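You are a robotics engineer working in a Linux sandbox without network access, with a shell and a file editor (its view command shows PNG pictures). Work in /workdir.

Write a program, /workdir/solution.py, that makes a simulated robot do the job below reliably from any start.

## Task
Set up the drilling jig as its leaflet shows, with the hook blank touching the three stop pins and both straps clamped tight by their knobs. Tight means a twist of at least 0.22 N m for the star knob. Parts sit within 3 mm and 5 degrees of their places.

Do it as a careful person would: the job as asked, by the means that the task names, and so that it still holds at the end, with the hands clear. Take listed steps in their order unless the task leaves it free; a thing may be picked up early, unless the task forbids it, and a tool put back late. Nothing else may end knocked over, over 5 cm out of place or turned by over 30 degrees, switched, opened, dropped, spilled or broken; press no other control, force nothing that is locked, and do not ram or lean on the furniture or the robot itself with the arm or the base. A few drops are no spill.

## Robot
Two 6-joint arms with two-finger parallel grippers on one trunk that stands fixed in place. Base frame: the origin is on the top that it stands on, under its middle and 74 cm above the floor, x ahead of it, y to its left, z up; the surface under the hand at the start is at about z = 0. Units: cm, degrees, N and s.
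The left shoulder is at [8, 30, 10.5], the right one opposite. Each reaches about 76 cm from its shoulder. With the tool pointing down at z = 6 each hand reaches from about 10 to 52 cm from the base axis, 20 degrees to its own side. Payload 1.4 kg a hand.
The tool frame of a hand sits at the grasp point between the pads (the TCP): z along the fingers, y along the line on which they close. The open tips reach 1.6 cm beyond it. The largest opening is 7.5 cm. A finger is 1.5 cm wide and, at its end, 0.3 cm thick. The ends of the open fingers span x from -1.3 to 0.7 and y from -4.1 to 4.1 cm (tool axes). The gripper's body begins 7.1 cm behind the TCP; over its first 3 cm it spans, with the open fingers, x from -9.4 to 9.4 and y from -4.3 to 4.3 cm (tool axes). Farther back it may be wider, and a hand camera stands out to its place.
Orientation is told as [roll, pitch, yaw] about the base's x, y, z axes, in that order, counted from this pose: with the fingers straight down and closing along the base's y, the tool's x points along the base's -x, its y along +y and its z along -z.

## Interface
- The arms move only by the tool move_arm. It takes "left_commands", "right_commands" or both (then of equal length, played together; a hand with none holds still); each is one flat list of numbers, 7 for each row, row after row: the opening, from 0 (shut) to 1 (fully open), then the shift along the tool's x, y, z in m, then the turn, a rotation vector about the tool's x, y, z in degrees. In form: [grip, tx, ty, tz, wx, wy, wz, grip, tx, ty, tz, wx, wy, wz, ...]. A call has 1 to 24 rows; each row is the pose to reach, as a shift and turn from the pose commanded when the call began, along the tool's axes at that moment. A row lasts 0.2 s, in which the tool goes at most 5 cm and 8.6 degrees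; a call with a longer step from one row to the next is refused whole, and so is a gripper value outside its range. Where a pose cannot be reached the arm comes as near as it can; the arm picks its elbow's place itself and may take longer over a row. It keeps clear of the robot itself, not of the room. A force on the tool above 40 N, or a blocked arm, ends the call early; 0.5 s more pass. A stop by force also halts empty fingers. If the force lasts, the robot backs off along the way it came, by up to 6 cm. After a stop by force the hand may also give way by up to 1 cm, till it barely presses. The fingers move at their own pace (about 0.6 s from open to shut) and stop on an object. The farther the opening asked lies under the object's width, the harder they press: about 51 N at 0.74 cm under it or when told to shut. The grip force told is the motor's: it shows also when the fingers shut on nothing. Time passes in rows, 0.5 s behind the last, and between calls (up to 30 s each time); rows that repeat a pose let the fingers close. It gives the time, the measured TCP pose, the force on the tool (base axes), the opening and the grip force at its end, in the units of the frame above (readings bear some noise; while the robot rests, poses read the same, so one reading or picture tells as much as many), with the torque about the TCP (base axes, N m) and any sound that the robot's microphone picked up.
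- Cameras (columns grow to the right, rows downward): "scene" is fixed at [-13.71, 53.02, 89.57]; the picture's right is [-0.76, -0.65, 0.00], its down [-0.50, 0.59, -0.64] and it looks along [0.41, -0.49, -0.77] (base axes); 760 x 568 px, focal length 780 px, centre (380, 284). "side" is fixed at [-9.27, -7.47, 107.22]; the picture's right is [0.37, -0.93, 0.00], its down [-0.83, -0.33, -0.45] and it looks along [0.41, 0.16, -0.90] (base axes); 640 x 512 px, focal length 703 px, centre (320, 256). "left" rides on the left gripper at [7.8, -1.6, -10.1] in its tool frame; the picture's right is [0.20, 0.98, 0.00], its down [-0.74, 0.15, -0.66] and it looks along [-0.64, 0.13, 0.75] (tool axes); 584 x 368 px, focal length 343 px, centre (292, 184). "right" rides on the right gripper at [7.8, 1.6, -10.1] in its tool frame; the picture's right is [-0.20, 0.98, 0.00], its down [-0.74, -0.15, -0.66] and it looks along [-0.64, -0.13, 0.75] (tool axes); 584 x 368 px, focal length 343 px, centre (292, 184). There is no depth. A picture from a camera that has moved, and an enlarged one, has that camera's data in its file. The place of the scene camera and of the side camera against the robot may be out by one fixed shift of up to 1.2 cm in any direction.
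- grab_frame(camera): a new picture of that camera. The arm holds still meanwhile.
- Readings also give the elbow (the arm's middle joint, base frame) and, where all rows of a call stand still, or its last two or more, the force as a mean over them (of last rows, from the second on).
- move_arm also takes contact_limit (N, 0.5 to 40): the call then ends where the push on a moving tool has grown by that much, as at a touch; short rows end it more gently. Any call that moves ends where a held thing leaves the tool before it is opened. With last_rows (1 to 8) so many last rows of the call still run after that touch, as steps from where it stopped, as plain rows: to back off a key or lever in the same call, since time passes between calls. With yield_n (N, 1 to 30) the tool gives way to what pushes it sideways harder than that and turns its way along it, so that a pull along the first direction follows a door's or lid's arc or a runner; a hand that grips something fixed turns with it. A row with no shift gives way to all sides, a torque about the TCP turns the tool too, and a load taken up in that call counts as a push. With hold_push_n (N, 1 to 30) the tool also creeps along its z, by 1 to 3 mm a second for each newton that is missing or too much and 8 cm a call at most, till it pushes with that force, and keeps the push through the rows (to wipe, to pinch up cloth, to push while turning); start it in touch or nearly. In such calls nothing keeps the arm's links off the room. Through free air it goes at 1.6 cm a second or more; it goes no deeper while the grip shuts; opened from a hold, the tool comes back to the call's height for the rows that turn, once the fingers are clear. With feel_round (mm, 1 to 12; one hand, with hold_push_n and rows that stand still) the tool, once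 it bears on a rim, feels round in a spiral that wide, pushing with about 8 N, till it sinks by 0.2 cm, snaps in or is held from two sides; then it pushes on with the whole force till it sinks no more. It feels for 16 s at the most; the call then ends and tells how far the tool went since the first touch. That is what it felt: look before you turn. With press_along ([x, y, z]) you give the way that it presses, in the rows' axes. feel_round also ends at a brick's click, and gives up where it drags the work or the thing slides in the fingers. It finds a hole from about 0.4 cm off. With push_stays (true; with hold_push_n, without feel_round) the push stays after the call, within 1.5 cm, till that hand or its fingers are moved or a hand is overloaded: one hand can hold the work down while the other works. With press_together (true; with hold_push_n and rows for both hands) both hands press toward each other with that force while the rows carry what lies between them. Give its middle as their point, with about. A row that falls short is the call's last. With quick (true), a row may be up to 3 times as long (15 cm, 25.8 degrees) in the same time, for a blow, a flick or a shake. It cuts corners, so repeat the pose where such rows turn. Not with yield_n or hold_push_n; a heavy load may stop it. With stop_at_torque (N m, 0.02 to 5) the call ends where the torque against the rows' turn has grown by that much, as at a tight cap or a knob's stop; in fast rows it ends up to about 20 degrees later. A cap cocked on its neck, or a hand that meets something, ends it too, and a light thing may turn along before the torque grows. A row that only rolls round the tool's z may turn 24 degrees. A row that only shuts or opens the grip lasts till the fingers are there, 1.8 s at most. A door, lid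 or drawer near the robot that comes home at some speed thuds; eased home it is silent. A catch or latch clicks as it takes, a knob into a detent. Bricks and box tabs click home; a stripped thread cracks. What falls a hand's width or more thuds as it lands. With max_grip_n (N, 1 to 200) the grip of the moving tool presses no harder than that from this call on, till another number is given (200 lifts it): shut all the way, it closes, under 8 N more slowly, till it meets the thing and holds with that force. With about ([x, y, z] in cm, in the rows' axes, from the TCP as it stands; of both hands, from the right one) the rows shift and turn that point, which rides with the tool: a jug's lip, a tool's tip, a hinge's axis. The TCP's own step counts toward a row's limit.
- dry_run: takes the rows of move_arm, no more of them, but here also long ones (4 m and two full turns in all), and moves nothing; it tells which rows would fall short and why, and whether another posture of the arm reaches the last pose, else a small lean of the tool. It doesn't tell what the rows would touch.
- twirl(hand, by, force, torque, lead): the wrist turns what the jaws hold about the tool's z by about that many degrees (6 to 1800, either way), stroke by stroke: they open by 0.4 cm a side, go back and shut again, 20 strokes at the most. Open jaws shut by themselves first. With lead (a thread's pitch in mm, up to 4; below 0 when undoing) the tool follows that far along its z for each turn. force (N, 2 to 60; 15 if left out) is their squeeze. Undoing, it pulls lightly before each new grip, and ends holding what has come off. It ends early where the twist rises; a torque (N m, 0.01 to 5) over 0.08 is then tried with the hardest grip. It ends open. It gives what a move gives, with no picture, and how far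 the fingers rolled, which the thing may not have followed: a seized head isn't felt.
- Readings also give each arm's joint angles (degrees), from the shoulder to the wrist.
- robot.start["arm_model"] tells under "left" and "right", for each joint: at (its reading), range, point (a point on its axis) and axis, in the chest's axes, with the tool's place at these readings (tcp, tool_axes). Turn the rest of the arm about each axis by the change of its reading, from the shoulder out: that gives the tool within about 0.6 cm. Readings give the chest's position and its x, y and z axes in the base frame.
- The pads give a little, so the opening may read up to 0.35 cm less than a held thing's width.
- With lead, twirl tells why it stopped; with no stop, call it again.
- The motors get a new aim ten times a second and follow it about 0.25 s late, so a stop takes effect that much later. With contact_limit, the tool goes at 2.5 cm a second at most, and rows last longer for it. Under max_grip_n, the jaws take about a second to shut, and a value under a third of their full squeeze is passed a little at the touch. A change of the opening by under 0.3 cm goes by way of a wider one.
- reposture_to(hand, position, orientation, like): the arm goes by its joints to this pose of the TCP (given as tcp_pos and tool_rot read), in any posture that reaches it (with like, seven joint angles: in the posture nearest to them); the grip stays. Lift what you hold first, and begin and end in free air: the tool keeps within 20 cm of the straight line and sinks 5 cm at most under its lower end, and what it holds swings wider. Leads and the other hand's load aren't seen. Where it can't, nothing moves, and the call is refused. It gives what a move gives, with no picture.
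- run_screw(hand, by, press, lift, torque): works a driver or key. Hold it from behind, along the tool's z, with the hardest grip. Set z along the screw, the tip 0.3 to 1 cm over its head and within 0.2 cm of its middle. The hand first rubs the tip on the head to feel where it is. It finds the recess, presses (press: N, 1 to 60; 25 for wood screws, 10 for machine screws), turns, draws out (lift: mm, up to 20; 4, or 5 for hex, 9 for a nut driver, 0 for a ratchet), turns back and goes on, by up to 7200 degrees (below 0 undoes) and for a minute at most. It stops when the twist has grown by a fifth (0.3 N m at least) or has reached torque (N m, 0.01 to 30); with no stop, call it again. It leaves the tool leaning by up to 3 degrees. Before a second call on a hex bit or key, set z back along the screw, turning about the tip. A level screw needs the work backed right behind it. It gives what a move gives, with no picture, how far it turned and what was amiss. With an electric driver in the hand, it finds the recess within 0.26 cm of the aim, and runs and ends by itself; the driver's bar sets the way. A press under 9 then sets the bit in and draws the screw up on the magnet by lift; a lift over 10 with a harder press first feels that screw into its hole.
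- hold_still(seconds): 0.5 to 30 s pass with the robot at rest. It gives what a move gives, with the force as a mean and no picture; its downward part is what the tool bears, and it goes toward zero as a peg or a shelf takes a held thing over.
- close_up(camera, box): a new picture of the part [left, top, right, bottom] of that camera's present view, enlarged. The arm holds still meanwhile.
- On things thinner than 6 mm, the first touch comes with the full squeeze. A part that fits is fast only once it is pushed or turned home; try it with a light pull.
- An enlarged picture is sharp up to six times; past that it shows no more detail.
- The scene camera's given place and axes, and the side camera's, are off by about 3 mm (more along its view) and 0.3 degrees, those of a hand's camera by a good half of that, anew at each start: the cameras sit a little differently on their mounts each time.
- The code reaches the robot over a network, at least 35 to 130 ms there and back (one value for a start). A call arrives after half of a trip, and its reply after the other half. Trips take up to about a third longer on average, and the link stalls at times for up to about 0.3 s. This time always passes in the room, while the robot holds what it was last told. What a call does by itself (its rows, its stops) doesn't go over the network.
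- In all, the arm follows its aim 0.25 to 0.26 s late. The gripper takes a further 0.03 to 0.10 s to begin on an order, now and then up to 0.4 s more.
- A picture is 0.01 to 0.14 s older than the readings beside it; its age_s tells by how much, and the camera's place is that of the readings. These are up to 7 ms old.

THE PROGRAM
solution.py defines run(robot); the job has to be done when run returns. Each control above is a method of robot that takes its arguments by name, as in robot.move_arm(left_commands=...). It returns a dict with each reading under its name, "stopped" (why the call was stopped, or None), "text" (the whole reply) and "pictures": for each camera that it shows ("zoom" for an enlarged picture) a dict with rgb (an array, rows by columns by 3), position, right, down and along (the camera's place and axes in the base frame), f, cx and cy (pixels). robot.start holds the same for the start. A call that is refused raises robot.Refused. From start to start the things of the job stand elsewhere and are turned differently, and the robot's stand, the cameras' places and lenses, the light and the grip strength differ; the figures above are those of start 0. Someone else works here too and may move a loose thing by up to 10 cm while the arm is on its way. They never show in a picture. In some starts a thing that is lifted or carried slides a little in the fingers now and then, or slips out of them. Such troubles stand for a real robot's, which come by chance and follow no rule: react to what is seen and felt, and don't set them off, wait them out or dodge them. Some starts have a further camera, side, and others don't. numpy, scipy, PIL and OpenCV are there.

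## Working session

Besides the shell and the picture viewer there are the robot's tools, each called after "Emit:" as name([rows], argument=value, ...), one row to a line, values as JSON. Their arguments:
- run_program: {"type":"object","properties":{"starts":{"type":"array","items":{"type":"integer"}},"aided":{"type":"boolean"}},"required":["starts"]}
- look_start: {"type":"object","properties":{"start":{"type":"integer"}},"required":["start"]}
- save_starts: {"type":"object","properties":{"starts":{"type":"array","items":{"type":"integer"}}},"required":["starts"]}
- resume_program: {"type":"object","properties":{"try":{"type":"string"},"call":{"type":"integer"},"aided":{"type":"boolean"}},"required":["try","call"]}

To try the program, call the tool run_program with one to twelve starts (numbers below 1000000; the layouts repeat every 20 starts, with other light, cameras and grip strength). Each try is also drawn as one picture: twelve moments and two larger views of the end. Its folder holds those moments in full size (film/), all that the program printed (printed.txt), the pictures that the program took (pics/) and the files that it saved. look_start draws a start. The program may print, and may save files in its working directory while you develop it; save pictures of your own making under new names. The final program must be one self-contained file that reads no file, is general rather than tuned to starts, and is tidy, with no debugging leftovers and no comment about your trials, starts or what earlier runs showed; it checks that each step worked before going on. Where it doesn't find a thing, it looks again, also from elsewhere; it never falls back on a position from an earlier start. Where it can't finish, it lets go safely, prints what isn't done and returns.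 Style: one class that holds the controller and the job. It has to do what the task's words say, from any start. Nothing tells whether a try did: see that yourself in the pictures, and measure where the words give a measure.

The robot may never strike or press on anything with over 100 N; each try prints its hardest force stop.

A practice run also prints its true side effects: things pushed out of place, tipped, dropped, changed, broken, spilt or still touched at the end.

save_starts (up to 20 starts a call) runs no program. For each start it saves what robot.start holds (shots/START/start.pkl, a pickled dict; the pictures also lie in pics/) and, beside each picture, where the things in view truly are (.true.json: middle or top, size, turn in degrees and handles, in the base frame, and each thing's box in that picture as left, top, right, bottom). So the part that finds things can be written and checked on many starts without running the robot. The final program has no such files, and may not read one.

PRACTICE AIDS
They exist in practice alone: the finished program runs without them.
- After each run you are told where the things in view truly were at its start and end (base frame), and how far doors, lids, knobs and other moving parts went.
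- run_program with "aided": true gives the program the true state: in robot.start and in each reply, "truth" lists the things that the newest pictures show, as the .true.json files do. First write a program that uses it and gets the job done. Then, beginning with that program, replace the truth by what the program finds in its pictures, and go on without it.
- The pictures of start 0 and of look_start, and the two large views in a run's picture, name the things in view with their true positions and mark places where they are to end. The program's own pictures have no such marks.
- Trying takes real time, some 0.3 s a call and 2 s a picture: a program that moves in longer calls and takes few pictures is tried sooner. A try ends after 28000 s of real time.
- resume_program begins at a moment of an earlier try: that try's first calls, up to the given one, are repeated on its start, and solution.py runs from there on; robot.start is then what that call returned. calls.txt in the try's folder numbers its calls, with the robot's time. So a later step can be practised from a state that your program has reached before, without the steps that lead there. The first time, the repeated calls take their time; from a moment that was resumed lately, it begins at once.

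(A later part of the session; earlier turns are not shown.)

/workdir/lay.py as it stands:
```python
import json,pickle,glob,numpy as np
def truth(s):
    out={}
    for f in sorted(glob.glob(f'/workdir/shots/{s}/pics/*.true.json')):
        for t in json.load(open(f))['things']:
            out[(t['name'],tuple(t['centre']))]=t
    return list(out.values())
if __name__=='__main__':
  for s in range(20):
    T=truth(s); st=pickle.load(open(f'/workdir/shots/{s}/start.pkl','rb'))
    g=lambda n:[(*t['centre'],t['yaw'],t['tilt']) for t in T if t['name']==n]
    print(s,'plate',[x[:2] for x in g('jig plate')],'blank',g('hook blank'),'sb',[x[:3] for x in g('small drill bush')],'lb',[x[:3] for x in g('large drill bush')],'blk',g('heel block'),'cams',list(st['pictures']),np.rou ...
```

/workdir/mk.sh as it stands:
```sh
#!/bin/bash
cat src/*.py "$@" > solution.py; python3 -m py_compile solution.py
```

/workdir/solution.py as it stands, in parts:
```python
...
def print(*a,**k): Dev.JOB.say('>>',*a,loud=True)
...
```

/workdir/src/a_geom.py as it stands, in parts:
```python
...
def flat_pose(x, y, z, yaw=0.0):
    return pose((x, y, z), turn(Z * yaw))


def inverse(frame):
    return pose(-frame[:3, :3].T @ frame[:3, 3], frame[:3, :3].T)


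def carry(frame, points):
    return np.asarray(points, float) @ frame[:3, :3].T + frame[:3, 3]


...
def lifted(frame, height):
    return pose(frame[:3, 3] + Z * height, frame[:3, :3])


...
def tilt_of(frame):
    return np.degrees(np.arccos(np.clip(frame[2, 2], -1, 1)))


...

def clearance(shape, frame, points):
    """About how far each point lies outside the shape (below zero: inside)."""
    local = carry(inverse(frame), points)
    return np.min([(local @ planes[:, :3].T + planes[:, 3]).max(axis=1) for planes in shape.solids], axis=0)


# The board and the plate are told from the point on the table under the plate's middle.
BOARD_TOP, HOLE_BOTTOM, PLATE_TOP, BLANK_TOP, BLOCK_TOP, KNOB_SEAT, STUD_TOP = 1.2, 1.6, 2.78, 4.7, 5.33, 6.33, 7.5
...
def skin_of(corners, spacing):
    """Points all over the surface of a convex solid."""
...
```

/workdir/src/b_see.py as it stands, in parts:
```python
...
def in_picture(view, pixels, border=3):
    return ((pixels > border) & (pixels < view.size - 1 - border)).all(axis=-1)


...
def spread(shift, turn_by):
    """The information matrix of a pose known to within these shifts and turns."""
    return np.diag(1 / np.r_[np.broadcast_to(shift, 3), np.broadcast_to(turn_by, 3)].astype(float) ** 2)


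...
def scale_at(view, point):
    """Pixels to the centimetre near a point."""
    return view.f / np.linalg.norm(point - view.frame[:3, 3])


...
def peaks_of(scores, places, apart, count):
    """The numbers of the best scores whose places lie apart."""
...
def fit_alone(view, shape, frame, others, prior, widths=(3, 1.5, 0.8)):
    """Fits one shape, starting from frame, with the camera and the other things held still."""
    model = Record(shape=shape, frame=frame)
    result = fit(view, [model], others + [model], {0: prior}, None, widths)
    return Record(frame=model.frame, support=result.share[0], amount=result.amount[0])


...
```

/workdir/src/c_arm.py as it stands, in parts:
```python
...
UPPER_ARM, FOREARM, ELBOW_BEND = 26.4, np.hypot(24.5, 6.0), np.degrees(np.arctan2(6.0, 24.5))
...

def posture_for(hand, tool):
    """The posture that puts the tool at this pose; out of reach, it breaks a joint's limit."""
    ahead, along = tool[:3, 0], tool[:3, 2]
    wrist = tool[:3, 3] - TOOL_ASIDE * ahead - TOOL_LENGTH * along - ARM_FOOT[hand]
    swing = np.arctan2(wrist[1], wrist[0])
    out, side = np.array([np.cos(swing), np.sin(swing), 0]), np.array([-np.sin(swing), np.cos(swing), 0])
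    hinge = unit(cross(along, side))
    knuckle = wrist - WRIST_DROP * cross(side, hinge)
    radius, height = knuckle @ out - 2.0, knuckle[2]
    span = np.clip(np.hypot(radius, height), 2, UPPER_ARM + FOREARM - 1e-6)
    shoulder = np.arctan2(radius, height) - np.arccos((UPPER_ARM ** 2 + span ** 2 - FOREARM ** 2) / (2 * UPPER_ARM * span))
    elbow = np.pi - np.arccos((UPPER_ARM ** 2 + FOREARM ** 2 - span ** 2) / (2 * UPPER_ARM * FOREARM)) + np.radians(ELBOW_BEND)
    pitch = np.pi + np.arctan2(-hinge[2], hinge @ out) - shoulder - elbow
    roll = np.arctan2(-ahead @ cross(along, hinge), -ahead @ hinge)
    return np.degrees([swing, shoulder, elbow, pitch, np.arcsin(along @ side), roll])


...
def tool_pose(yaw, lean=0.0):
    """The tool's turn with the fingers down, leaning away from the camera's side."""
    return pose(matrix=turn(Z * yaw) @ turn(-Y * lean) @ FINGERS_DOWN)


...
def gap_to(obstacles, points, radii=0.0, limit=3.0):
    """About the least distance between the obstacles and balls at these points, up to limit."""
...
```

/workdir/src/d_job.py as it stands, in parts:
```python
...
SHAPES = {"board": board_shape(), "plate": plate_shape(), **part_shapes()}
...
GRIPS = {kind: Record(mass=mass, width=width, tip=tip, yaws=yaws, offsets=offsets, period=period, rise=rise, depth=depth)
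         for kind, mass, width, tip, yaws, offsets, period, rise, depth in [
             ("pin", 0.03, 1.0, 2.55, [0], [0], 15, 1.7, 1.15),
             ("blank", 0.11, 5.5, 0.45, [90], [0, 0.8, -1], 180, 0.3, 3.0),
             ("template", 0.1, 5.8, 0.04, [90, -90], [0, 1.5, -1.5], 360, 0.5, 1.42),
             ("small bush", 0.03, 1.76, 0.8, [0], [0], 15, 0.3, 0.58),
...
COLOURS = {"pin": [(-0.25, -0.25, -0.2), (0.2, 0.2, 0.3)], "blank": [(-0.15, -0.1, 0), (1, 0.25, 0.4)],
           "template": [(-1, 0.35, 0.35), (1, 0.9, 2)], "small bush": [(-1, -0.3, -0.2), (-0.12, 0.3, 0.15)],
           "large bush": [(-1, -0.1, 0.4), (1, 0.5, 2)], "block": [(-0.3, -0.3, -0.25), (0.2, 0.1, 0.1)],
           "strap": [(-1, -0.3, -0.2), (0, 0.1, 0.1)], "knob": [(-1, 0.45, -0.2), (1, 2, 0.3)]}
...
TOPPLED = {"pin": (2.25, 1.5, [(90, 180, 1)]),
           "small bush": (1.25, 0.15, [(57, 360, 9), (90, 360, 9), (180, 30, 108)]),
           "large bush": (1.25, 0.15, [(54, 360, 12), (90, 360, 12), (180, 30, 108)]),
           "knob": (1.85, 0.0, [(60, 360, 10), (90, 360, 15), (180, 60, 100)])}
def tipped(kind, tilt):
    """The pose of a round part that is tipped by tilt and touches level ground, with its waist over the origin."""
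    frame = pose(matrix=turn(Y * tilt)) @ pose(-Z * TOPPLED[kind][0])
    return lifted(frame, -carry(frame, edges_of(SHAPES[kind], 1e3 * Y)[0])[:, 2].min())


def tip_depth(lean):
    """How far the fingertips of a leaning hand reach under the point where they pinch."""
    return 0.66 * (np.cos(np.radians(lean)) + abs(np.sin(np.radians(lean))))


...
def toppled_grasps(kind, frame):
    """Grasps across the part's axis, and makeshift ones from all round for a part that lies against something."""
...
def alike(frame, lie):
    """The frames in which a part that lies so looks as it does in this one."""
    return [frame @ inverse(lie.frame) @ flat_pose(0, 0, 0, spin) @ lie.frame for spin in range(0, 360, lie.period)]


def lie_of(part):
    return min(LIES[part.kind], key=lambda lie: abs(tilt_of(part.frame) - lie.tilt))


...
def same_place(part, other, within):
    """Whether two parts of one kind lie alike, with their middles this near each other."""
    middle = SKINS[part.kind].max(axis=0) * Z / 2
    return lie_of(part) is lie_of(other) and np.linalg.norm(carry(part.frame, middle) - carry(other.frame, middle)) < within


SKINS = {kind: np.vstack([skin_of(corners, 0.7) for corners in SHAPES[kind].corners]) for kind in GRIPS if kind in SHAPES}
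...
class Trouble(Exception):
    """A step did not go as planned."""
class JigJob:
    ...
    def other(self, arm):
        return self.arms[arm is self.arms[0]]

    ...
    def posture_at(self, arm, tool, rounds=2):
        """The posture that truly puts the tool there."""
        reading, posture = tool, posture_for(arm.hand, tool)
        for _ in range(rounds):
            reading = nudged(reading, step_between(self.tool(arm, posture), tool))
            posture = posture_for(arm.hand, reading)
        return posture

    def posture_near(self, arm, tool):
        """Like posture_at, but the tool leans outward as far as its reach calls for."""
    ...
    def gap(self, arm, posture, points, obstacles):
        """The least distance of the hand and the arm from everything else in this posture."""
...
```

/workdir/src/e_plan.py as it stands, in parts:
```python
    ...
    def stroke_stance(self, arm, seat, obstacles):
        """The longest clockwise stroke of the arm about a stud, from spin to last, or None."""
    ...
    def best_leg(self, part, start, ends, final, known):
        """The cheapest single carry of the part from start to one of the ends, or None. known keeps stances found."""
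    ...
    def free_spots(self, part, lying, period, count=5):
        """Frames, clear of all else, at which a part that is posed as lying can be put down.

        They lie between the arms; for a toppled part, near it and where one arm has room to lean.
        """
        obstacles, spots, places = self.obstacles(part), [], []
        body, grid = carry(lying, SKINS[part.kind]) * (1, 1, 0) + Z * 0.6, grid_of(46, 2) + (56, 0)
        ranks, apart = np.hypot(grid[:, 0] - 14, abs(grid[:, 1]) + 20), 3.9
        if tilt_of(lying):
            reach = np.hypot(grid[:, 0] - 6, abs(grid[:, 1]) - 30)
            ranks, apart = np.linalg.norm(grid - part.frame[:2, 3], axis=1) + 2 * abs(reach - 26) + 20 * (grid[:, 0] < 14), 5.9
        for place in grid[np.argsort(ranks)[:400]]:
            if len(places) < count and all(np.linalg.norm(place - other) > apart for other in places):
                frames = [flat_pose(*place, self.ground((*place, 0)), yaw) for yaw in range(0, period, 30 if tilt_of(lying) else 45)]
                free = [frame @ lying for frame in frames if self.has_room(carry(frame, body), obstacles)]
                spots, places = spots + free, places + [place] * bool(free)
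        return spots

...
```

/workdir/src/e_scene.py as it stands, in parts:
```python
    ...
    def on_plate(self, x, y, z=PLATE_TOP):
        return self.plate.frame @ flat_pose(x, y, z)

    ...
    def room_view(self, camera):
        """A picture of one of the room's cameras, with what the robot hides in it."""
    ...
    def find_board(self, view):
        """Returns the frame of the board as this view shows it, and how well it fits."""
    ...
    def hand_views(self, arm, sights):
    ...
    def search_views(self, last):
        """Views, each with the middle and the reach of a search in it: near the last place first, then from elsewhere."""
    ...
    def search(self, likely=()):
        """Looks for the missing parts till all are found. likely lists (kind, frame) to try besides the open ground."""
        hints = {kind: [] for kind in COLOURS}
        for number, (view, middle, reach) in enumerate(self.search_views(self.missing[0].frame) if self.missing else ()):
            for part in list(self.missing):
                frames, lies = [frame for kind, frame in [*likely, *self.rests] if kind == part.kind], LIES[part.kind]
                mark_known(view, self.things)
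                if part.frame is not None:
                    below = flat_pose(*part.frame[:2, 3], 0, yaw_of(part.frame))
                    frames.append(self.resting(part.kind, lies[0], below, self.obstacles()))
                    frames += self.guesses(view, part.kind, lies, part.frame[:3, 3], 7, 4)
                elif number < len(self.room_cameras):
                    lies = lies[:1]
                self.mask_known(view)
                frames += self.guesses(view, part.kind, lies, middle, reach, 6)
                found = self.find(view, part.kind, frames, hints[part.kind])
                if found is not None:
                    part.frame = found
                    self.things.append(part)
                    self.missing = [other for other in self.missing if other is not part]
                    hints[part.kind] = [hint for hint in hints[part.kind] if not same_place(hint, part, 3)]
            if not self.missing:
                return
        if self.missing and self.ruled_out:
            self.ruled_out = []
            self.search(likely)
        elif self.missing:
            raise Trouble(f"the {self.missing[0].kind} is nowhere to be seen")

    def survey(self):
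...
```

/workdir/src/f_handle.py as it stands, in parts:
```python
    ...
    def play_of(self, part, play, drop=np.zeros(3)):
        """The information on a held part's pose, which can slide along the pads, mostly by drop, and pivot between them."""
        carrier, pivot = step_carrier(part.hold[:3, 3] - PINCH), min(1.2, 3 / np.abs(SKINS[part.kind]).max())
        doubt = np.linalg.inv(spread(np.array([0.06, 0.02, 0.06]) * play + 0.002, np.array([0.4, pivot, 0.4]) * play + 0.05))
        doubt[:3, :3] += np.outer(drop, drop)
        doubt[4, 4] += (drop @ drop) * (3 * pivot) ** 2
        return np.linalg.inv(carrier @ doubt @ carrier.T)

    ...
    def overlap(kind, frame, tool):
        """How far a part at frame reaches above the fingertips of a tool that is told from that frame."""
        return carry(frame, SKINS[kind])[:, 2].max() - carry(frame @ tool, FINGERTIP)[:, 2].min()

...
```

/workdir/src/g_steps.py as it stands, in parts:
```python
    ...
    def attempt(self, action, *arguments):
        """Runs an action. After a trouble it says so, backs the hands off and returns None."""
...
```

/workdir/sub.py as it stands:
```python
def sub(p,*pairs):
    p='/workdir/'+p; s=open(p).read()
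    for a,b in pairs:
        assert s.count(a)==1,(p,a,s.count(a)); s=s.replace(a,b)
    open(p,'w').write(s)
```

```bash
cd /workdir; ./mk.sh devlog.py; timeout 500 python3 mock.py 0 1 2 3 4 5 6 7 8 9 10 11 12 13 14 15 16 17 18 19 2>&1 | cut -c1-260 | head -60
```

```text
298|113|738s >> The jig is set up.
0 cpu 25  pin:l0 pin:l0 pin:l0 bla:l0 push push tem:l0 push push push push sma:r7 lar:l0 blo:r0 blo:r0l0 str:r0 str:r19 push push push push kno:r0 screw:True kno:r0l0 screw:True screw:True
297|118|721s >> The jig is set up.
1 cpu 22  pin:l0 pin:l0 pin:l0 bla:l0 push push tem:l0 push push push push sma:l0 lar:r13 blo:l0 blo:r7l0 str:l7 str:l13 push push push push kno:r0l0 screw:True kno:r0l0 screw:True screw:True
296|118|727s >> The jig is set up.
2 cpu 24  pin:l0 pin:l0 pin:l0 bla:l0 push push tem:l0 push push push push sma:l0 lar:l0 blo:r7 blo:r0l0 str:r7 str:l25 push push push push kno:r0l0 screw:True kno:r0l0 screw:True screw:True
297|119|701s >> The jig is set up.
3 cpu 23  pin:l0 pin:l0 pin:l0 bla:l0 push push tem:l0 push push push push sma:r19 lar:l0 blo:l13l13 blo:r0l0 str:l7 str:l13 push push kno:r0l0 screw:True kno:r0l0 screw:True screw:True
300|113|754s >> The jig is set up.
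4 cpu 26  pin:l0 pin:l0 pin:l0 bla:l0 push push tem:l0 push push push push sma:r7 lar:r0 blo:r0 blo:r0l0 str:r0 str:r19 push push push push kno:r0 screw:True kno:r0l0 screw:True screw:True
294|113|726s >> The jig is set up.
5 cpu 24  pin:l0 pin:l0 pin:l0 bla:l0 push push tem:l0 push push push push sma:l0 lar:r0 blo:r0 blo:r0l0 str:r0 str:r19 push push push push kno:r0 screw:True kno:r0l0 screw:True screw:True
270|104|672s >> The jig is set up.
6 cpu 17  pin:l0 pin:l0 pin:l0 bla:l0 push push tem:l0 push push push push sma:r0 lar:r0 blo:r0 blo:r7 str:r0 str:r7 push push kno:r0 screw:True kno:r0l0 screw:True screw:True
303|113|762s >> The jig is set up.
7 cpu 25  pin:l0 pin:l0 pin:l0 bla:l0 push push tem:l0 push push push push sma:r7 lar:l0 blo:r0 blo:r0l0 str:r0 str:r19 push push push push kno:r0 screw:True kno:r0l0 screw:True screw:True
303|113|755s >> The jig is set up.
8 cpu 24  pin:l0 pin:l0 pin:l0 bla:l0 push push tem:l0 push push push push sma:r0 lar:l0 blo:r0 blo:r0l0 str:r0 str:r19 push push push push kno:r0 screw:True kno:r0l0 screw:True screw:True
301|118|738s >> The jig is set up.
9 cpu 22  pin:l0 pin:l0 pin:l0 bla:l0 push push tem:l0 push push push push sma:l0 lar:r7 blo:r7 blo:r0l0 str:r7 str:l25 push push push push kno:r0l0 screw:True kno:r0l0 screw:True screw:True
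82|34|213s CRASH
10 cpu 7 79|33|208s   does not sit template [0.00 0.00 -0.31 0.00 0.00 -0.01] true[44.50 10.50] y-90 t0 z2.2
79|33|208s >> Trouble: the template lies where no hand can take it.
82|34|213s Traceback (most recent call last):
  File "<string>", line 2058, in run
  File "<string>", line 1948, in work
  File "<string>", line 1916, in steps
  File "<string>", line 2017, in install
  File "<string>", line 1896, in install
  File "<string>", line 1453, in search
  File "<string>", line 1442, in search_views
  File "<string>", line 1427, in hand_views
TypeError: 'int' object is not subscriptable
 pin:r0 pin:r0 pin:l0 bla:r13 push push
304|113|755s >> The jig is set up.
11 cpu 24  pin:l0 pin:l0 pin:l0 bla:l0 push push tem:l0 push push push push sma:r-10 lar:l0 blo:r0 blo:r0l0 str:r0 str:r19 push push push push kno:r0 screw:True kno:r0l0 screw:True screw:True
264|104|650s >> The jig is set up.
12 cpu 18  pin:l0 pin:l0 pin:l0 bla:l0 push push tem:l0 push push push push sma:r0 lar:r0 blo:r0 blo:r19 str:r0 str:r-10 push push kno:r0 screw:True kno:r0l0 screw:True screw:True
271|104|663s >> The jig is set up.
13 cpu 17  pin:l0 pin:l0 pin:l0 bla:l0 push push tem:l0 push push push push sma:r7 lar:r0 blo:r0 blo:r25 str:r0 str:r19 push push kno:r0 screw:True kno:r0l0 screw:True screw:True
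297|118|716s >> The jig is set up.
14 cpu 24  pin:l0 pin:l0 pin:l0 bla:l0 push push tem:l0 push push push push sma:r19 lar:r13 blo:r19 blo:r0l0 str:l7 str:l13 push push push push kno:r0l0 screw:True kno:r0l0 screw:True screw:True
295|113|726s >> The jig is set up.
15 cpu 21  pin:l0 pin:l0 pin:l0 bla:l0 push push tem:l0 push push push push sma:r7 lar:r0 blo:r7 blo:r0l0 str:r0 str:r19 push push push push kno:r0 screw:True kno:r0l0 screw:True screw:True
273|104|669s >> The jig is set up.
16 cpu 26  pin:l0 pin:l0 pin:l0 bla:l0 push push tem:l0 push push push push sma:r19 lar:r0 blo:r0 blo:r25 str:r0 str:r19 push push kno:r0 screw:True kno:r0l0 screw:True screw:True
278|110|664s >> The jig is set up.
17 cpu 19  pin:l0 pin:l0 pin:l0 bla:l0 push push tem:l0 push push push push sma:l19 lar:l0 blo:r19 blo:l19 str:l7 str:l13 push push kno:r0l0 screw:True kno:r0l0 screw:True screw:True
275|99|690s >> Not done: knobs tight.
18 cpu 18 273|99|682s >> Cannot go on: the blank does not touch all three pins. pin:l7 pin:l0 pin:l0 bla:l7 push push tem:l0 push push push push sma:r0 lar:r0 blo:r0 blo:r7 str:r0 str:r7 push push kno:r0 screw:True kno:r0 screw:True screw:True
299|114|730s >> Not done: knobs tight.
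19 cpu 27 98|48|238s   does not sit small bush [0.00 0.00 -0.27 0.00 0.00 59.95] true[22.10 -17.60] y-143 t0 z1.2
297|114|724s >> Cannot go on: the blank does not touch all three pins. pin:l0 pin:l0 pin:l0 bla:l0 push push tem:l0 push push push push sma:r7l0 lar:r0 blo:r0 blo:r0l0 str:r0 str:r19 push push kno:r0 screw:True kno:r0l0 screw:True screw:True
```

```bash
cd /workdir; cp -r src old/src_020; awk 'length>120{n++; print FILENAME":"FNR": "length} END{print n}' src/*.py | tail -1; awk 'length>130{print FILENAME":"FNR": "$0}' src/*.py; ./mk.sh; python3 -m pyflakes solution.py 2>&1 | head; python3 - <<'E'
import ast,re
src=open('solution.py').read(); t=ast.parse(src)
names=[n.name for n in ast.walk(t) if isinstance(n,ast.FunctionDef)]+[x.id for n in t.body if isinstance(n,ast.Assign) for tt in n.targets for x in ast.walk(tt) if isinstance(x,ast.Name)]
print([n for n in names if len(re.findall(r'\b'+n+r'\b',src))<2])
E
```

```text
44
src/d_job.py:70:         lies.append(Record(tilt=tilt, frame=frame, period=period, release=tipped(kind, release), grasps=toppled_grasps(kind, frame)))
src/e_plan.py:23:             above = gap > 0.12 and self.gap(arm, self.posture_at(arm, lifted(option.frame @ option.tool, 4), 1), points, obstacles)
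src/e_plan.py:77:                 frames = [flat_pose(*place, self.ground((*place, 0)), yaw) for yaw in range(0, period, 30 if tilt_of(lying) else 45)]
src/g_steps.py:22:         sights = [(arm, self.on_plate(-7.0, 7.5 * side, 9.6) @ tool_pose(-90 * side), spread((0.25, 0.3, 0.01), (0.05, 0.05, 1.5))),
python3.13: No module named pyflakes
['clearance', '__init__']
```

```bash
cd /workdir; awk 'length>120{print FILENAME":"FNR": "$0}' src/*.py
```

```text
src/a_geom.py:287:         points += [a + (b - a) * i / count + (c - a) * j / count for i in range(count + 1) for j in range(count + 1 - i)]
src/b_see.py:260:     return max((fit_alone(view, shape, frame, others, (frame, information)) for frame in starts), key=lambda found: found.support)
src/c_arm.py:27:     shoulder = np.arctan2(radius, height) - np.arccos((UPPER_ARM ** 2 + span ** 2 - FOREARM ** 2) / (2 * UPPER_ARM * span))
src/c_arm.py:28:     elbow = np.pi - np.arccos((UPPER_ARM ** 2 + FOREARM ** 2 - span ** 2) / (2 * UPPER_ARM * FOREARM)) + np.radians(ELBOW_BEND)
src/c_arm.py:48:     return Record(tool=tool, points=np.array(points + [wrist, wrist]), axes=np.array([Z, side, side, side, hinge, along]))
src/c_arm.py:54:     return max(np.linalg.norm(step[:3]), max(np.linalg.norm(step[3:]), turns[5]) / 1.9, turns @ (0.6, 0.3, 0.2, 0.1, 0.1, 0.1))
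src/c_arm.py:104:     links = [(foot - 8 * Z, shoulder, 3, 5.0), (shoulder, elbow, 7, 4.2), (elbow, crook, 2, 6.0), (crook, knuckle, 7, 4.6),
src/c_arm.py:125:         index, upward = np.flatnonzero(((places > low[:2]) & (places < high[:2])).all(axis=1)), planes[planes[:, 2] > 0.3]
src/d_job.py:10: GRIPS = {kind: Record(mass=mass, width=width, tip=tip, yaws=yaws, offsets=offsets, period=period, rise=rise, depth=depth)
src/d_job.py:48:         yield Record(tool=tool, lean=lean, width=grip.width, opening=grip.width + 1.6, cost=(lean / 11) ** 2 + abs(offset) * 0.4)
src/d_job.py:53:     outline, middle = carry(frame, np.vstack([SKINS[kind], SHAPES[kind].points])), carry(frame, Z * sum(TOPPLED[kind][:2]))
src/d_job.py:58:         low, high, height = y[abs(x) < 0.7].min(), y[abs(x) < 0.7].max(), max(middle[2] + abs(aside), 0.2 + tip_depth(lean))
src/d_job.py:70:         lies.append(Record(tilt=tilt, frame=frame, period=period, release=tipped(kind, release), grasps=toppled_grasps(kind, frame)))
src/d_job.py:92:     return lie_of(part) is lie_of(other) and np.linalg.norm(carry(part.frame, middle) - carry(other.frame, middle)) < within
src/d_job.py:95: SKINS = {kind: np.vstack([skin_of(corners, 0.7) for corners in SHAPES[kind].corners]) for kind in GRIPS if kind in SHAPES}
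src/d_job.py:306:         return min(gap_to(obstacles, points), gap_to(obstacles, balls[6:], radii[6:] + 0.5), to_hand.min(), to_arm.min())
src/d_job.py:339:         """Travels to the pose, or to above it where the hand's place is too unsure for so close a way. Returns the rise."""
src/e_plan.py:23:             above = gap > 0.12 and self.gap(arm, self.posture_at(arm, lifted(option.frame @ option.tool, 4), 1), points, obstacles)
src/e_plan.py:43:             return Record(spin=best[0], last=best[-1], frame=seat @ flat_pose(0, 0, 0, best[0]), cost=12 - len(best) / 2)
src/e_plan.py:74:             ranks, apart = np.linalg.norm(grid - part.frame[:2, 3], axis=1) + 2 * abs(reach - 26) + 20 * (grid[:, 0] < 14), 5.9
src/e_plan.py:77:                 frames = [flat_pose(*place, self.ground((*place, 0)), yaw) for yaw in range(0, period, 30 if tilt_of(lying) else 45)]
src/e_plan.py:88:         """The next carry of one of the parts: to the goal, one that rights it, or to a spot from where a hand can do so."""
src/e_plan.py:100:                 first = second and second.cost + 5 < least and self.best_leg(part, part.frame, alike(spot, lie), False, known)
src/e_scene.py:13:         self.rests = [(kind, frame @ flat_pose(x, y, height, yaw)) for kind, places, height, yaw in rests for x, y in places]
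src/e_scene.py:75:             found += [(scores[index], flat_pose(*shifts[index] + 34 * X, yaw)) for index in peaks_of(scores, shifts, 2, 2)]
src/e_scene.py:109:             spots = spots[in_picture(view, pixels, -radius * scale_at(view, middle) / 2) & (spots[:, 2] < KNOB_SEAT + 0.1)]
src/e_scene.py:111:                 yaws = np.linspace(0, lie.period, max(1, int(np.radians(lie.period) * radius / spacing / 1.6)), endpoint=False)
src/e_scene.py:151:         parts = [part for part in parts if not any(same_place(part, thing, 0.8) for thing in self.things if thing.kind == kind)]
src/e_scene.py:198:         """Views, each with the middle and the reach of a search in it: near the last place first, then from elsewhere."""
src/e_scene.py:204:             yield from self.hand_views(arm, [(np.degrees(np.arctan2(y, x)), np.hypot(x, y) + step) for step in (-3, -13)])
src/e_scene.py:215:         for number, (view, middle, reach) in enumerate(self.search_views(self.missing[0].frame) if self.missing else ()):
src/e_scene.py:244:             found = max((self.find_board(self.room_view(camera)) for camera in self.room_cameras), key=lambda one: one.total)
src/f_handle.py:26:         """The information on a held part's pose, which can slide along the pads, mostly by drop, and pivot between them."""
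src/f_handle.py:28:         doubt = np.linalg.inv(spread(np.array([0.06, 0.02, 0.06]) * play + 0.002, np.array([0.4, pivot, 0.4]) * play + 0.05))
src/f_handle.py:36:         others = [Record(shape=thing.shape, frame=inverse(view.tool) @ thing.frame) for thing in self.things if thing is not part]
src/f_handle.py:40:         best = kept = fit_alone(view, part.shape, part.hold, others, (part.hold, self.play_of(part, 1.0 if fresh else 0.05)))
src/f_handle.py:76:         if self.overlap(part.kind, leg.lie.frame, inverse(part.hold)) < 0.55 * (over - 0.6) and grip.rise < 1 and not on_jig:
src/f_handle.py:82:         up, over = (self.posture_near(arm, lifted(place, frame[2, 3] + 0.45 - place[2, 3]) @ hold) for place in (now, frame))
src/f_handle.py:145:         """Gets a part of this kind into a hand above the goal, by way of the other hand if need be. Returns that arm."""
src/g_steps.py:5:         """Sets the held blank down clear of the pins, slides it against all three and lets go while it bears on them."""
src/g_steps.py:19:         """Looks along the blank's front, then along its end. Returns its gaps to the two front pins and to the side pin."""
src/g_steps.py:22:         sights = [(arm, self.on_plate(-7.0, 7.5 * side, 9.6) @ tool_pose(-90 * side), spread((0.25, 0.3, 0.01), (0.05, 0.05, 1.5))),
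src/g_steps.py:24:         if not any([self.attempt(self.sight_blank, arm, tool, blank, pins, information) for arm, tool, information in sights]):
src/g_steps.py:106:         stances = [(arm, stance) for arm in self.arms for stance in [self.stroke_stance(arm, seat, obstacles)] if stance]
```

```bash
cd /workdir; cat > tmp/tidy.py <<'E'
import sys; sys.path.insert(0,'/workdir')
from sub import sub
sub('src/a_geom.py',
('''        points += [a + (b - a) * i / count + (c - a) * j / count for i in range(count + 1) for j in range(count + 1 - i)]''',
'''        points += [a + (b - a) * i / count + (c - a) * j / count
                   for i in range(count + 1) for j in range(count + 1 - i)]'''),
('''def clearance(shape, frame, points):
    """About how far each point lies outside the shape (below zero: inside)."""
    local = carry(inverse(frame), points)
    return np.min([(local @ planes[:, :3].T + planes[:, 3]).max(axis=1) for planes in shape.solids], axis=0)


''',''))
sub('src/b_see.py',
('''    return max((fit_alone(view, shape, frame, others, (frame, information)) for frame in starts), key=lambda found: found.support)''',
'''    fits = [fit_alone(view, shape, frame, others, (frame, information)) for frame in starts]
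    return max(fits, key=lambda found: found.support)'''))
sub('src/c_arm.py',
('''    shoulder = np.arctan2(radius, height) - np.arccos((UPPER_ARM ** 2 + span ** 2 - FOREARM ** 2) / (2 * UPPER_ARM * span))
    elbow = np.pi - np.arccos((UPPER_ARM ** 2 + FOREARM ** 2 - span ** 2) / (2 * UPPER_ARM * FOREARM)) + np.radians(ELBOW_BEND)
''','''    shoulder = np.arctan2(radius, height) - corner_of(UPPER_ARM, span, FOREARM)
    elbow = np.pi - corner_of(UPPER_ARM, FOREARM, span) + np.radians(ELBOW_BEND)
'''),
('''def posture_for(hand, tool):''','''def corner_of(a, b, opposite):
    """The angle (radians) between two sides of a triangle."""
    return np.arccos((a ** 2 + b ** 2 - opposite ** 2) / (2 * a * b))


def posture_for(hand, tool):'''),
('''    return Record(tool=tool, points=np.array(points + [wrist, wrist]), axes=np.array([Z, side, side, side, hinge, along]))''',
'''    return Record(tool=tool, points=np.array(points + [wrist, wrist]),
                  axes=np.array([Z, side, side, side, hinge, along]))'''),
('''    return max(np.linalg.norm(step[:3]), max(np.linalg.norm(step[3:]), turns[5]) / 1.9, turns @ (0.6, 0.3, 0.2, 0.1, 0.1, 0.1))''',
'''    return max(np.linalg.norm(step[:3]), max(np.linalg.norm(step[3:]), turns[5]) / 1.9,
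               turns @ (0.6, 0.3, 0.2, 0.1, 0.1, 0.1))'''),
('''    links = [(foot - 8 * Z, shoulder, 3, 5.0), (shoulder, elbow, 7, 4.2), (elbow, crook, 2, 6.0), (crook, knuckle, 7, 4.6),
             (wrist + 4.5 * hinge, wrist + 7.2 * hinge, 2, 4.0), (wrist, wrist + 5.5 * along, 3, 3.6)]''',
'''    links = [(foot - 8 * Z, shoulder, 3, 5.0), (shoulder, elbow, 7, 4.2), (elbow, crook, 2, 6.0),
             (crook, knuckle, 7, 4.6), (wrist + 4.5 * hinge, wrist + 7.2 * hinge, 2, 4.0),
             (wrist, wrist + 5.5 * along, 3, 3.6)]'''),
('''        index, upward = np.flatnonzero(((places > low[:2]) & (places < high[:2])).all(axis=1)), planes[planes[:, 2] > 0.3]
''','''        index = np.flatnonzero(((places > low[:2]) & (places < high[:2])).all(axis=1))
        upward = planes[planes[:, 2] > 0.3]
'''))
sub('src/d_job.py',
('''GRIPS = {kind: Record(mass=mass, width=width, tip=tip, yaws=yaws, offsets=offsets, period=period, rise=rise, depth=depth)
''','''GRIPS = {kind: Record(mass=mass, width=width, tip=tip, yaws=yaws, offsets=offsets,
                      period=period, rise=rise, depth=depth)
'''),
('''        yield Record(tool=tool, lean=lean, width=grip.width, opening=grip.width + 1.6, cost=(lean / 11) ** 2 + abs(offset) * 0.4)''',
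'''        yield Record(tool=tool, lean=lean, width=grip.width, opening=grip.width + 1.6,
                     cost=(lean / 11) ** 2 + abs(offset) * 0.4)'''),
('''    outline, middle = carry(frame, np.vstack([SKINS[kind], SHAPES[kind].points])), carry(frame, Z * sum(TOPPLED[kind][:2]))
''','''    outline = carry(frame, np.vstack([SKINS[kind], SHAPES[kind].points]))
    middle = carry(frame, Z * sum(TOPPLED[kind][:2]))
'''),
('''        low, high, height = y[abs(x) < 0.7].min(), y[abs(x) < 0.7].max(), max(middle[2] + abs(aside), 0.2 + tip_depth(lean))
''','''        low, high = y[abs(x) < 0.7].min(), y[abs(x) < 0.7].max()
        height = max(middle[2] + abs(aside), 0.2 + tip_depth(lean))
'''),
('''        lies.append(Record(tilt=tilt, frame=frame, period=period, release=tipped(kind, release), grasps=toppled_grasps(kind, frame)))''',
'''        lies.append(Record(tilt=tilt, frame=frame, period=period, release=tipped(kind, release),
                           grasps=toppled_grasps(kind, frame)))'''),
('''    return lie_of(part) is lie_of(other) and np.linalg.norm(carry(part.frame, middle) - carry(other.frame, middle)) < within''',
'''    apart = np.linalg.norm(carry(part.frame, middle) - carry(other.frame, middle))
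    return lie_of(part) is lie_of(other) and apart < within'''),
('''SKINS = {kind: np.vstack([skin_of(corners, 0.7) for corners in SHAPES[kind].corners]) for kind in GRIPS if kind in SHAPES}''',
'''SKINS = {kind: np.vstack([skin_of(corners, 0.7) for corners in SHAPES[kind].corners]) for kind in COLOURS}'''),
('''        return min(gap_to(obstacles, points), gap_to(obstacles, balls[6:], radii[6:] + 0.5), to_hand.min(), to_arm.min())''',
'''        return min(gap_to(obstacles, points), gap_to(obstacles, balls[6:], radii[6:] + 0.5),
                   to_hand.min(), to_arm.min())'''),
('''"""Travels to the pose, or to above it where the hand's place is too unsure for so close a way. Returns the rise."""''',
'''"""Travels to the pose, or to above it where the hand's place is too unsure for that. Returns the rise."""'''))
sub('src/e_plan.py',
('''            above = gap > 0.12 and self.gap(arm, self.posture_at(arm, lifted(option.frame @ option.tool, 4), 1), points, obstacles)
''','''            over = lifted(option.frame @ option.tool, 4)
            above = gap > 0.12 and self.gap(arm, self.posture_at(arm, over, 1), points, obstacles)
'''),
('''            return Record(spin=best[0], last=best[-1], frame=seat @ flat_pose(0, 0, 0, best[0]), cost=12 - len(best) / 2)''',
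'''            return Record(spin=best[0], last=best[-1], frame=seat @ flat_pose(0, 0, 0, best[0]),
                          cost=12 - len(best) / 2)'''),
('''        ranks, apart = np.hypot(grid[:, 0] - 14, abs(grid[:, 1]) + 20), 3.9
''','''        ranks, apart, step = np.hypot(grid[:, 0] - 14, abs(grid[:, 1]) + 20), 3.9, 45
'''),
('''            ranks, apart = np.linalg.norm(grid - part.frame[:2, 3], axis=1) + 2 * abs(reach - 26) + 20 * (grid[:, 0] < 14), 5.9
''','''            ranks = np.linalg.norm(grid - part.frame[:2, 3], axis=1) + 2 * abs(reach - 26) + 20 * (grid[:, 0] < 14)
            apart, step = 5.9, 30
'''),
('''for yaw in range(0, period, 30 if tilt_of(lying) else 45)]''','''for yaw in range(0, period, step)]'''),
('''"""The next carry of one of the parts: to the goal, one that rights it, or to a spot from where a hand can do so."""''',
'''"""The next carry of one of the parts: to the goal, one that rights it, or to a handier spot for that."""'''),
('''                first = second and second.cost + 5 < least and self.best_leg(part, part.frame, alike(spot, lie), False, known)
''','''                hopeful = second and second.cost + 5 < least
                first = hopeful and self.best_leg(part, part.frame, alike(spot, lie), False, known)
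'''))
sub('src/e_scene.py',
('''        self.rests = [(kind, frame @ flat_pose(x, y, height, yaw)) for kind, places, height, yaw in rests for x, y in places]''',
'''        self.rests = [(kind, frame @ flat_pose(x, y, height, yaw))
                      for kind, places, height, yaw in rests for x, y in places]'''),
('''            found += [(scores[index], flat_pose(*shifts[index] + 34 * X, yaw)) for index in peaks_of(scores, shifts, 2, 2)]''',
'''            found += [(scores[index], flat_pose(*shifts[index] + 34 * X, yaw))
                      for index in peaks_of(scores, shifts, 2, 2)]'''),
('''            spots = spots[in_picture(view, pixels, -radius * scale_at(view, middle) / 2) & (spots[:, 2] < KNOB_SEAT + 0.1)]
''','''            shown = in_picture(view, pixels, -radius * scale_at(view, middle) / 2)
            spots = spots[shown & (spots[:, 2] < KNOB_SEAT + 0.1)]
'''),
('''                yaws = np.linspace(0, lie.period, max(1, int(np.radians(lie.period) * radius / spacing / 1.6)), endpoint=False)
''','''                turns = max(1, int(np.radians(lie.period) * radius / spacing / 1.6))
                yaws = np.linspace(0, lie.period, turns, endpoint=False)
'''),
('''        parts = [part for part in parts if not any(same_place(part, thing, 0.8) for thing in self.things if thing.kind == kind)]
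''','''        known = [thing for thing in self.things if thing.kind == kind]
        parts = [part for part in parts if not any(same_place(part, thing, 0.8) for thing in known)]
'''),
('''"""Views, each with the middle and the reach of a search in it: near the last place first, then from elsewhere."""''',
'''"""Views, each with the middle and reach of a search in it: near the last place first, then from elsewhere."""'''),
('''            yield from self.hand_views(arm, [(np.degrees(np.arctan2(y, x)), np.hypot(x, y) + step) for step in (-3, -13)])''',
'''            swing = np.degrees(np.arctan2(y, x))
            yield from self.hand_views(arm, [(swing, np.hypot(x, y) + step) for step in (-3, -13)])'''),
('''        hints = {kind: [] for kind in COLOURS}
        for number, (view, middle, reach) in enumerate(self.search_views(self.missing[0].frame) if self.missing else ()):
''','''        if not self.missing:
            return
        hints = {kind: [] for kind in COLOURS}
        for number, (view, middle, reach) in enumerate(self.search_views(self.missing[0].frame)):
'''),
('''        if self.missing and self.ruled_out:
            self.ruled_out = []
            self.search(likely)
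        elif self.missing:
            raise Trouble(f"the {self.missing[0].kind} is nowhere to be seen")
''','''        if not self.ruled_out:
            raise Trouble(f"the {self.missing[0].kind} is nowhere to be seen")
        self.ruled_out = []
        self.search(likely)
'''),
('''            found = max((self.find_board(self.room_view(camera)) for camera in self.room_cameras), key=lambda one: one.total)
''','''            boards = [self.find_board(self.room_view(camera)) for camera in self.room_cameras]
            found = max(boards, key=lambda board: board.total)
'''))
sub('src/f_handle.py',
('''"""The information on a held part's pose, which can slide along the pads, mostly by drop, and pivot between them."""''',
'''"""The information on a held part's pose, which can pivot and slide along the pads, mostly by drop."""'''),
('''        doubt = np.linalg.inv(spread(np.array([0.06, 0.02, 0.06]) * play + 0.002, np.array([0.4, pivot, 0.4]) * play + 0.05))''',
'''        doubt = np.linalg.inv(spread(np.array([0.06, 0.02, 0.06]) * play + 0.002,
                                     np.array([0.4, pivot, 0.4]) * play + 0.05))'''),
('''        others = [Record(shape=thing.shape, frame=inverse(view.tool) @ thing.frame) for thing in self.things if thing is not part]''',
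'''        others = [Record(shape=thing.shape, frame=inverse(view.tool) @ thing.frame)
                  for thing in self.things if thing is not part]'''),
('''        best = kept = fit_alone(view, part.shape, part.hold, others, (part.hold, self.play_of(part, 1.0 if fresh else 0.05)))
''','''        play = self.play_of(part, 1.0 if fresh else 0.05)
        best = kept = fit_alone(view, part.shape, part.hold, others, (part.hold, play))
'''),
('''        if self.overlap(part.kind, leg.lie.frame, inverse(part.hold)) < 0.55 * (over - 0.6) and grip.rise < 1 and not on_jig:
''','''        shallow = self.overlap(part.kind, leg.lie.frame, inverse(part.hold)) < 0.55 * (over - 0.6)
        if shallow and grip.rise < 1 and not on_jig:
'''),
('''        up, over = (self.posture_near(arm, lifted(place, frame[2, 3] + 0.45 - place[2, 3]) @ hold) for place in (now, frame))''',
'''        up, over = (self.posture_near(arm, lifted(place, frame[2, 3] + 0.45 - place[2, 3]) @ hold)
                    for place in (now, frame))'''),
('''"""Gets a part of this kind into a hand above the goal, by way of the other hand if need be. Returns that arm."""''',
'''"""Gets a part of this kind into a hand above the goal, in several carries if need be. Returns that arm."""'''))
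sub('src/g_steps.py',
('''"""Sets the held blank down clear of the pins, slides it against all three and lets go while it bears on them."""''',
'''"""Sets the held blank down clear of the pins, slides it against all three and lets go as it bears on them."""'''),
('''"""Looks along the blank's front, then along its end. Returns its gaps to the two front pins and to the side pin."""''',
'''"""Looks along the blank's front, then along its end. Returns its gaps to the front pins and the side pin."""'''),
('''        sights = [(arm, self.on_plate(-7.0, 7.5 * side, 9.6) @ tool_pose(-90 * side), spread((0.25, 0.3, 0.01), (0.05, 0.05, 1.5))),
                  (self.arms[0], self.on_plate(-8.0, 10.6, 9.6) @ tool_pose(0), spread((0.005, 0.3, 0.01), 0.02))]
        if not any([self.attempt(self.sight_blank, arm, tool, blank, pins, information) for arm, tool, information in sights]):
''','''        front = self.attempt(self.sight_blank, arm, self.on_plate(-7.0, 7.5 * side, 9.6) @ tool_pose(-90 * side),
                             blank, pins, spread((0.25, 0.3, 0.01), (0.05, 0.05, 1.5)))
        end = self.attempt(self.sight_blank, self.arms[0], self.on_plate(-8.0, 10.6, 9.6) @ tool_pose(0),
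                           blank, pins, spread((0.005, 0.3, 0.01), 0.02))
        if not (front or end):
'''),
('''        stances = [(arm, stance) for arm in self.arms for stance in [self.stroke_stance(arm, seat, obstacles)] if stance]
''','''        stances = [(arm, self.stroke_stance(arm, seat, obstacles)) for arm in self.arms]
        stances = [(arm, stance) for arm, stance in stances if stance]
'''))
E
python3 tmp/tidy.py; awk 'length>120{print FILENAME":"FNR": "$0}' src/*.py; ./mk.sh devlog.py; timeout 500 python3 mock.py 0 3 17 2>&1 | cut -c1-260
```

```text
298|113|738s >> The jig is set up.
0 cpu 24  pin:l0 pin:l0 pin:l0 bla:l0 push push tem:l0 push push push push sma:r7 lar:l0 blo:r0 blo:r0l0 str:r0 str:r19 push push push push kno:r0 screw:True kno:r0l0 screw:True screw:True
297|119|701s >> The jig is set up.
3 cpu 24  pin:l0 pin:l0 pin:l0 bla:l0 push push tem:l0 push push push push sma:r19 lar:l0 blo:l13l13 blo:r0l0 str:l7 str:l13 push push kno:r0l0 screw:True kno:r0l0 screw:True screw:True
278|110|664s >> The jig is set up.
17 cpu 18  pin:l0 pin:l0 pin:l0 bla:l0 push push tem:l0 push push push push sma:l19 lar:l0 blo:r19 blo:l19 str:l7 str:l13 push push kno:r0l0 screw:True kno:r0l0 screw:True screw:True
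```

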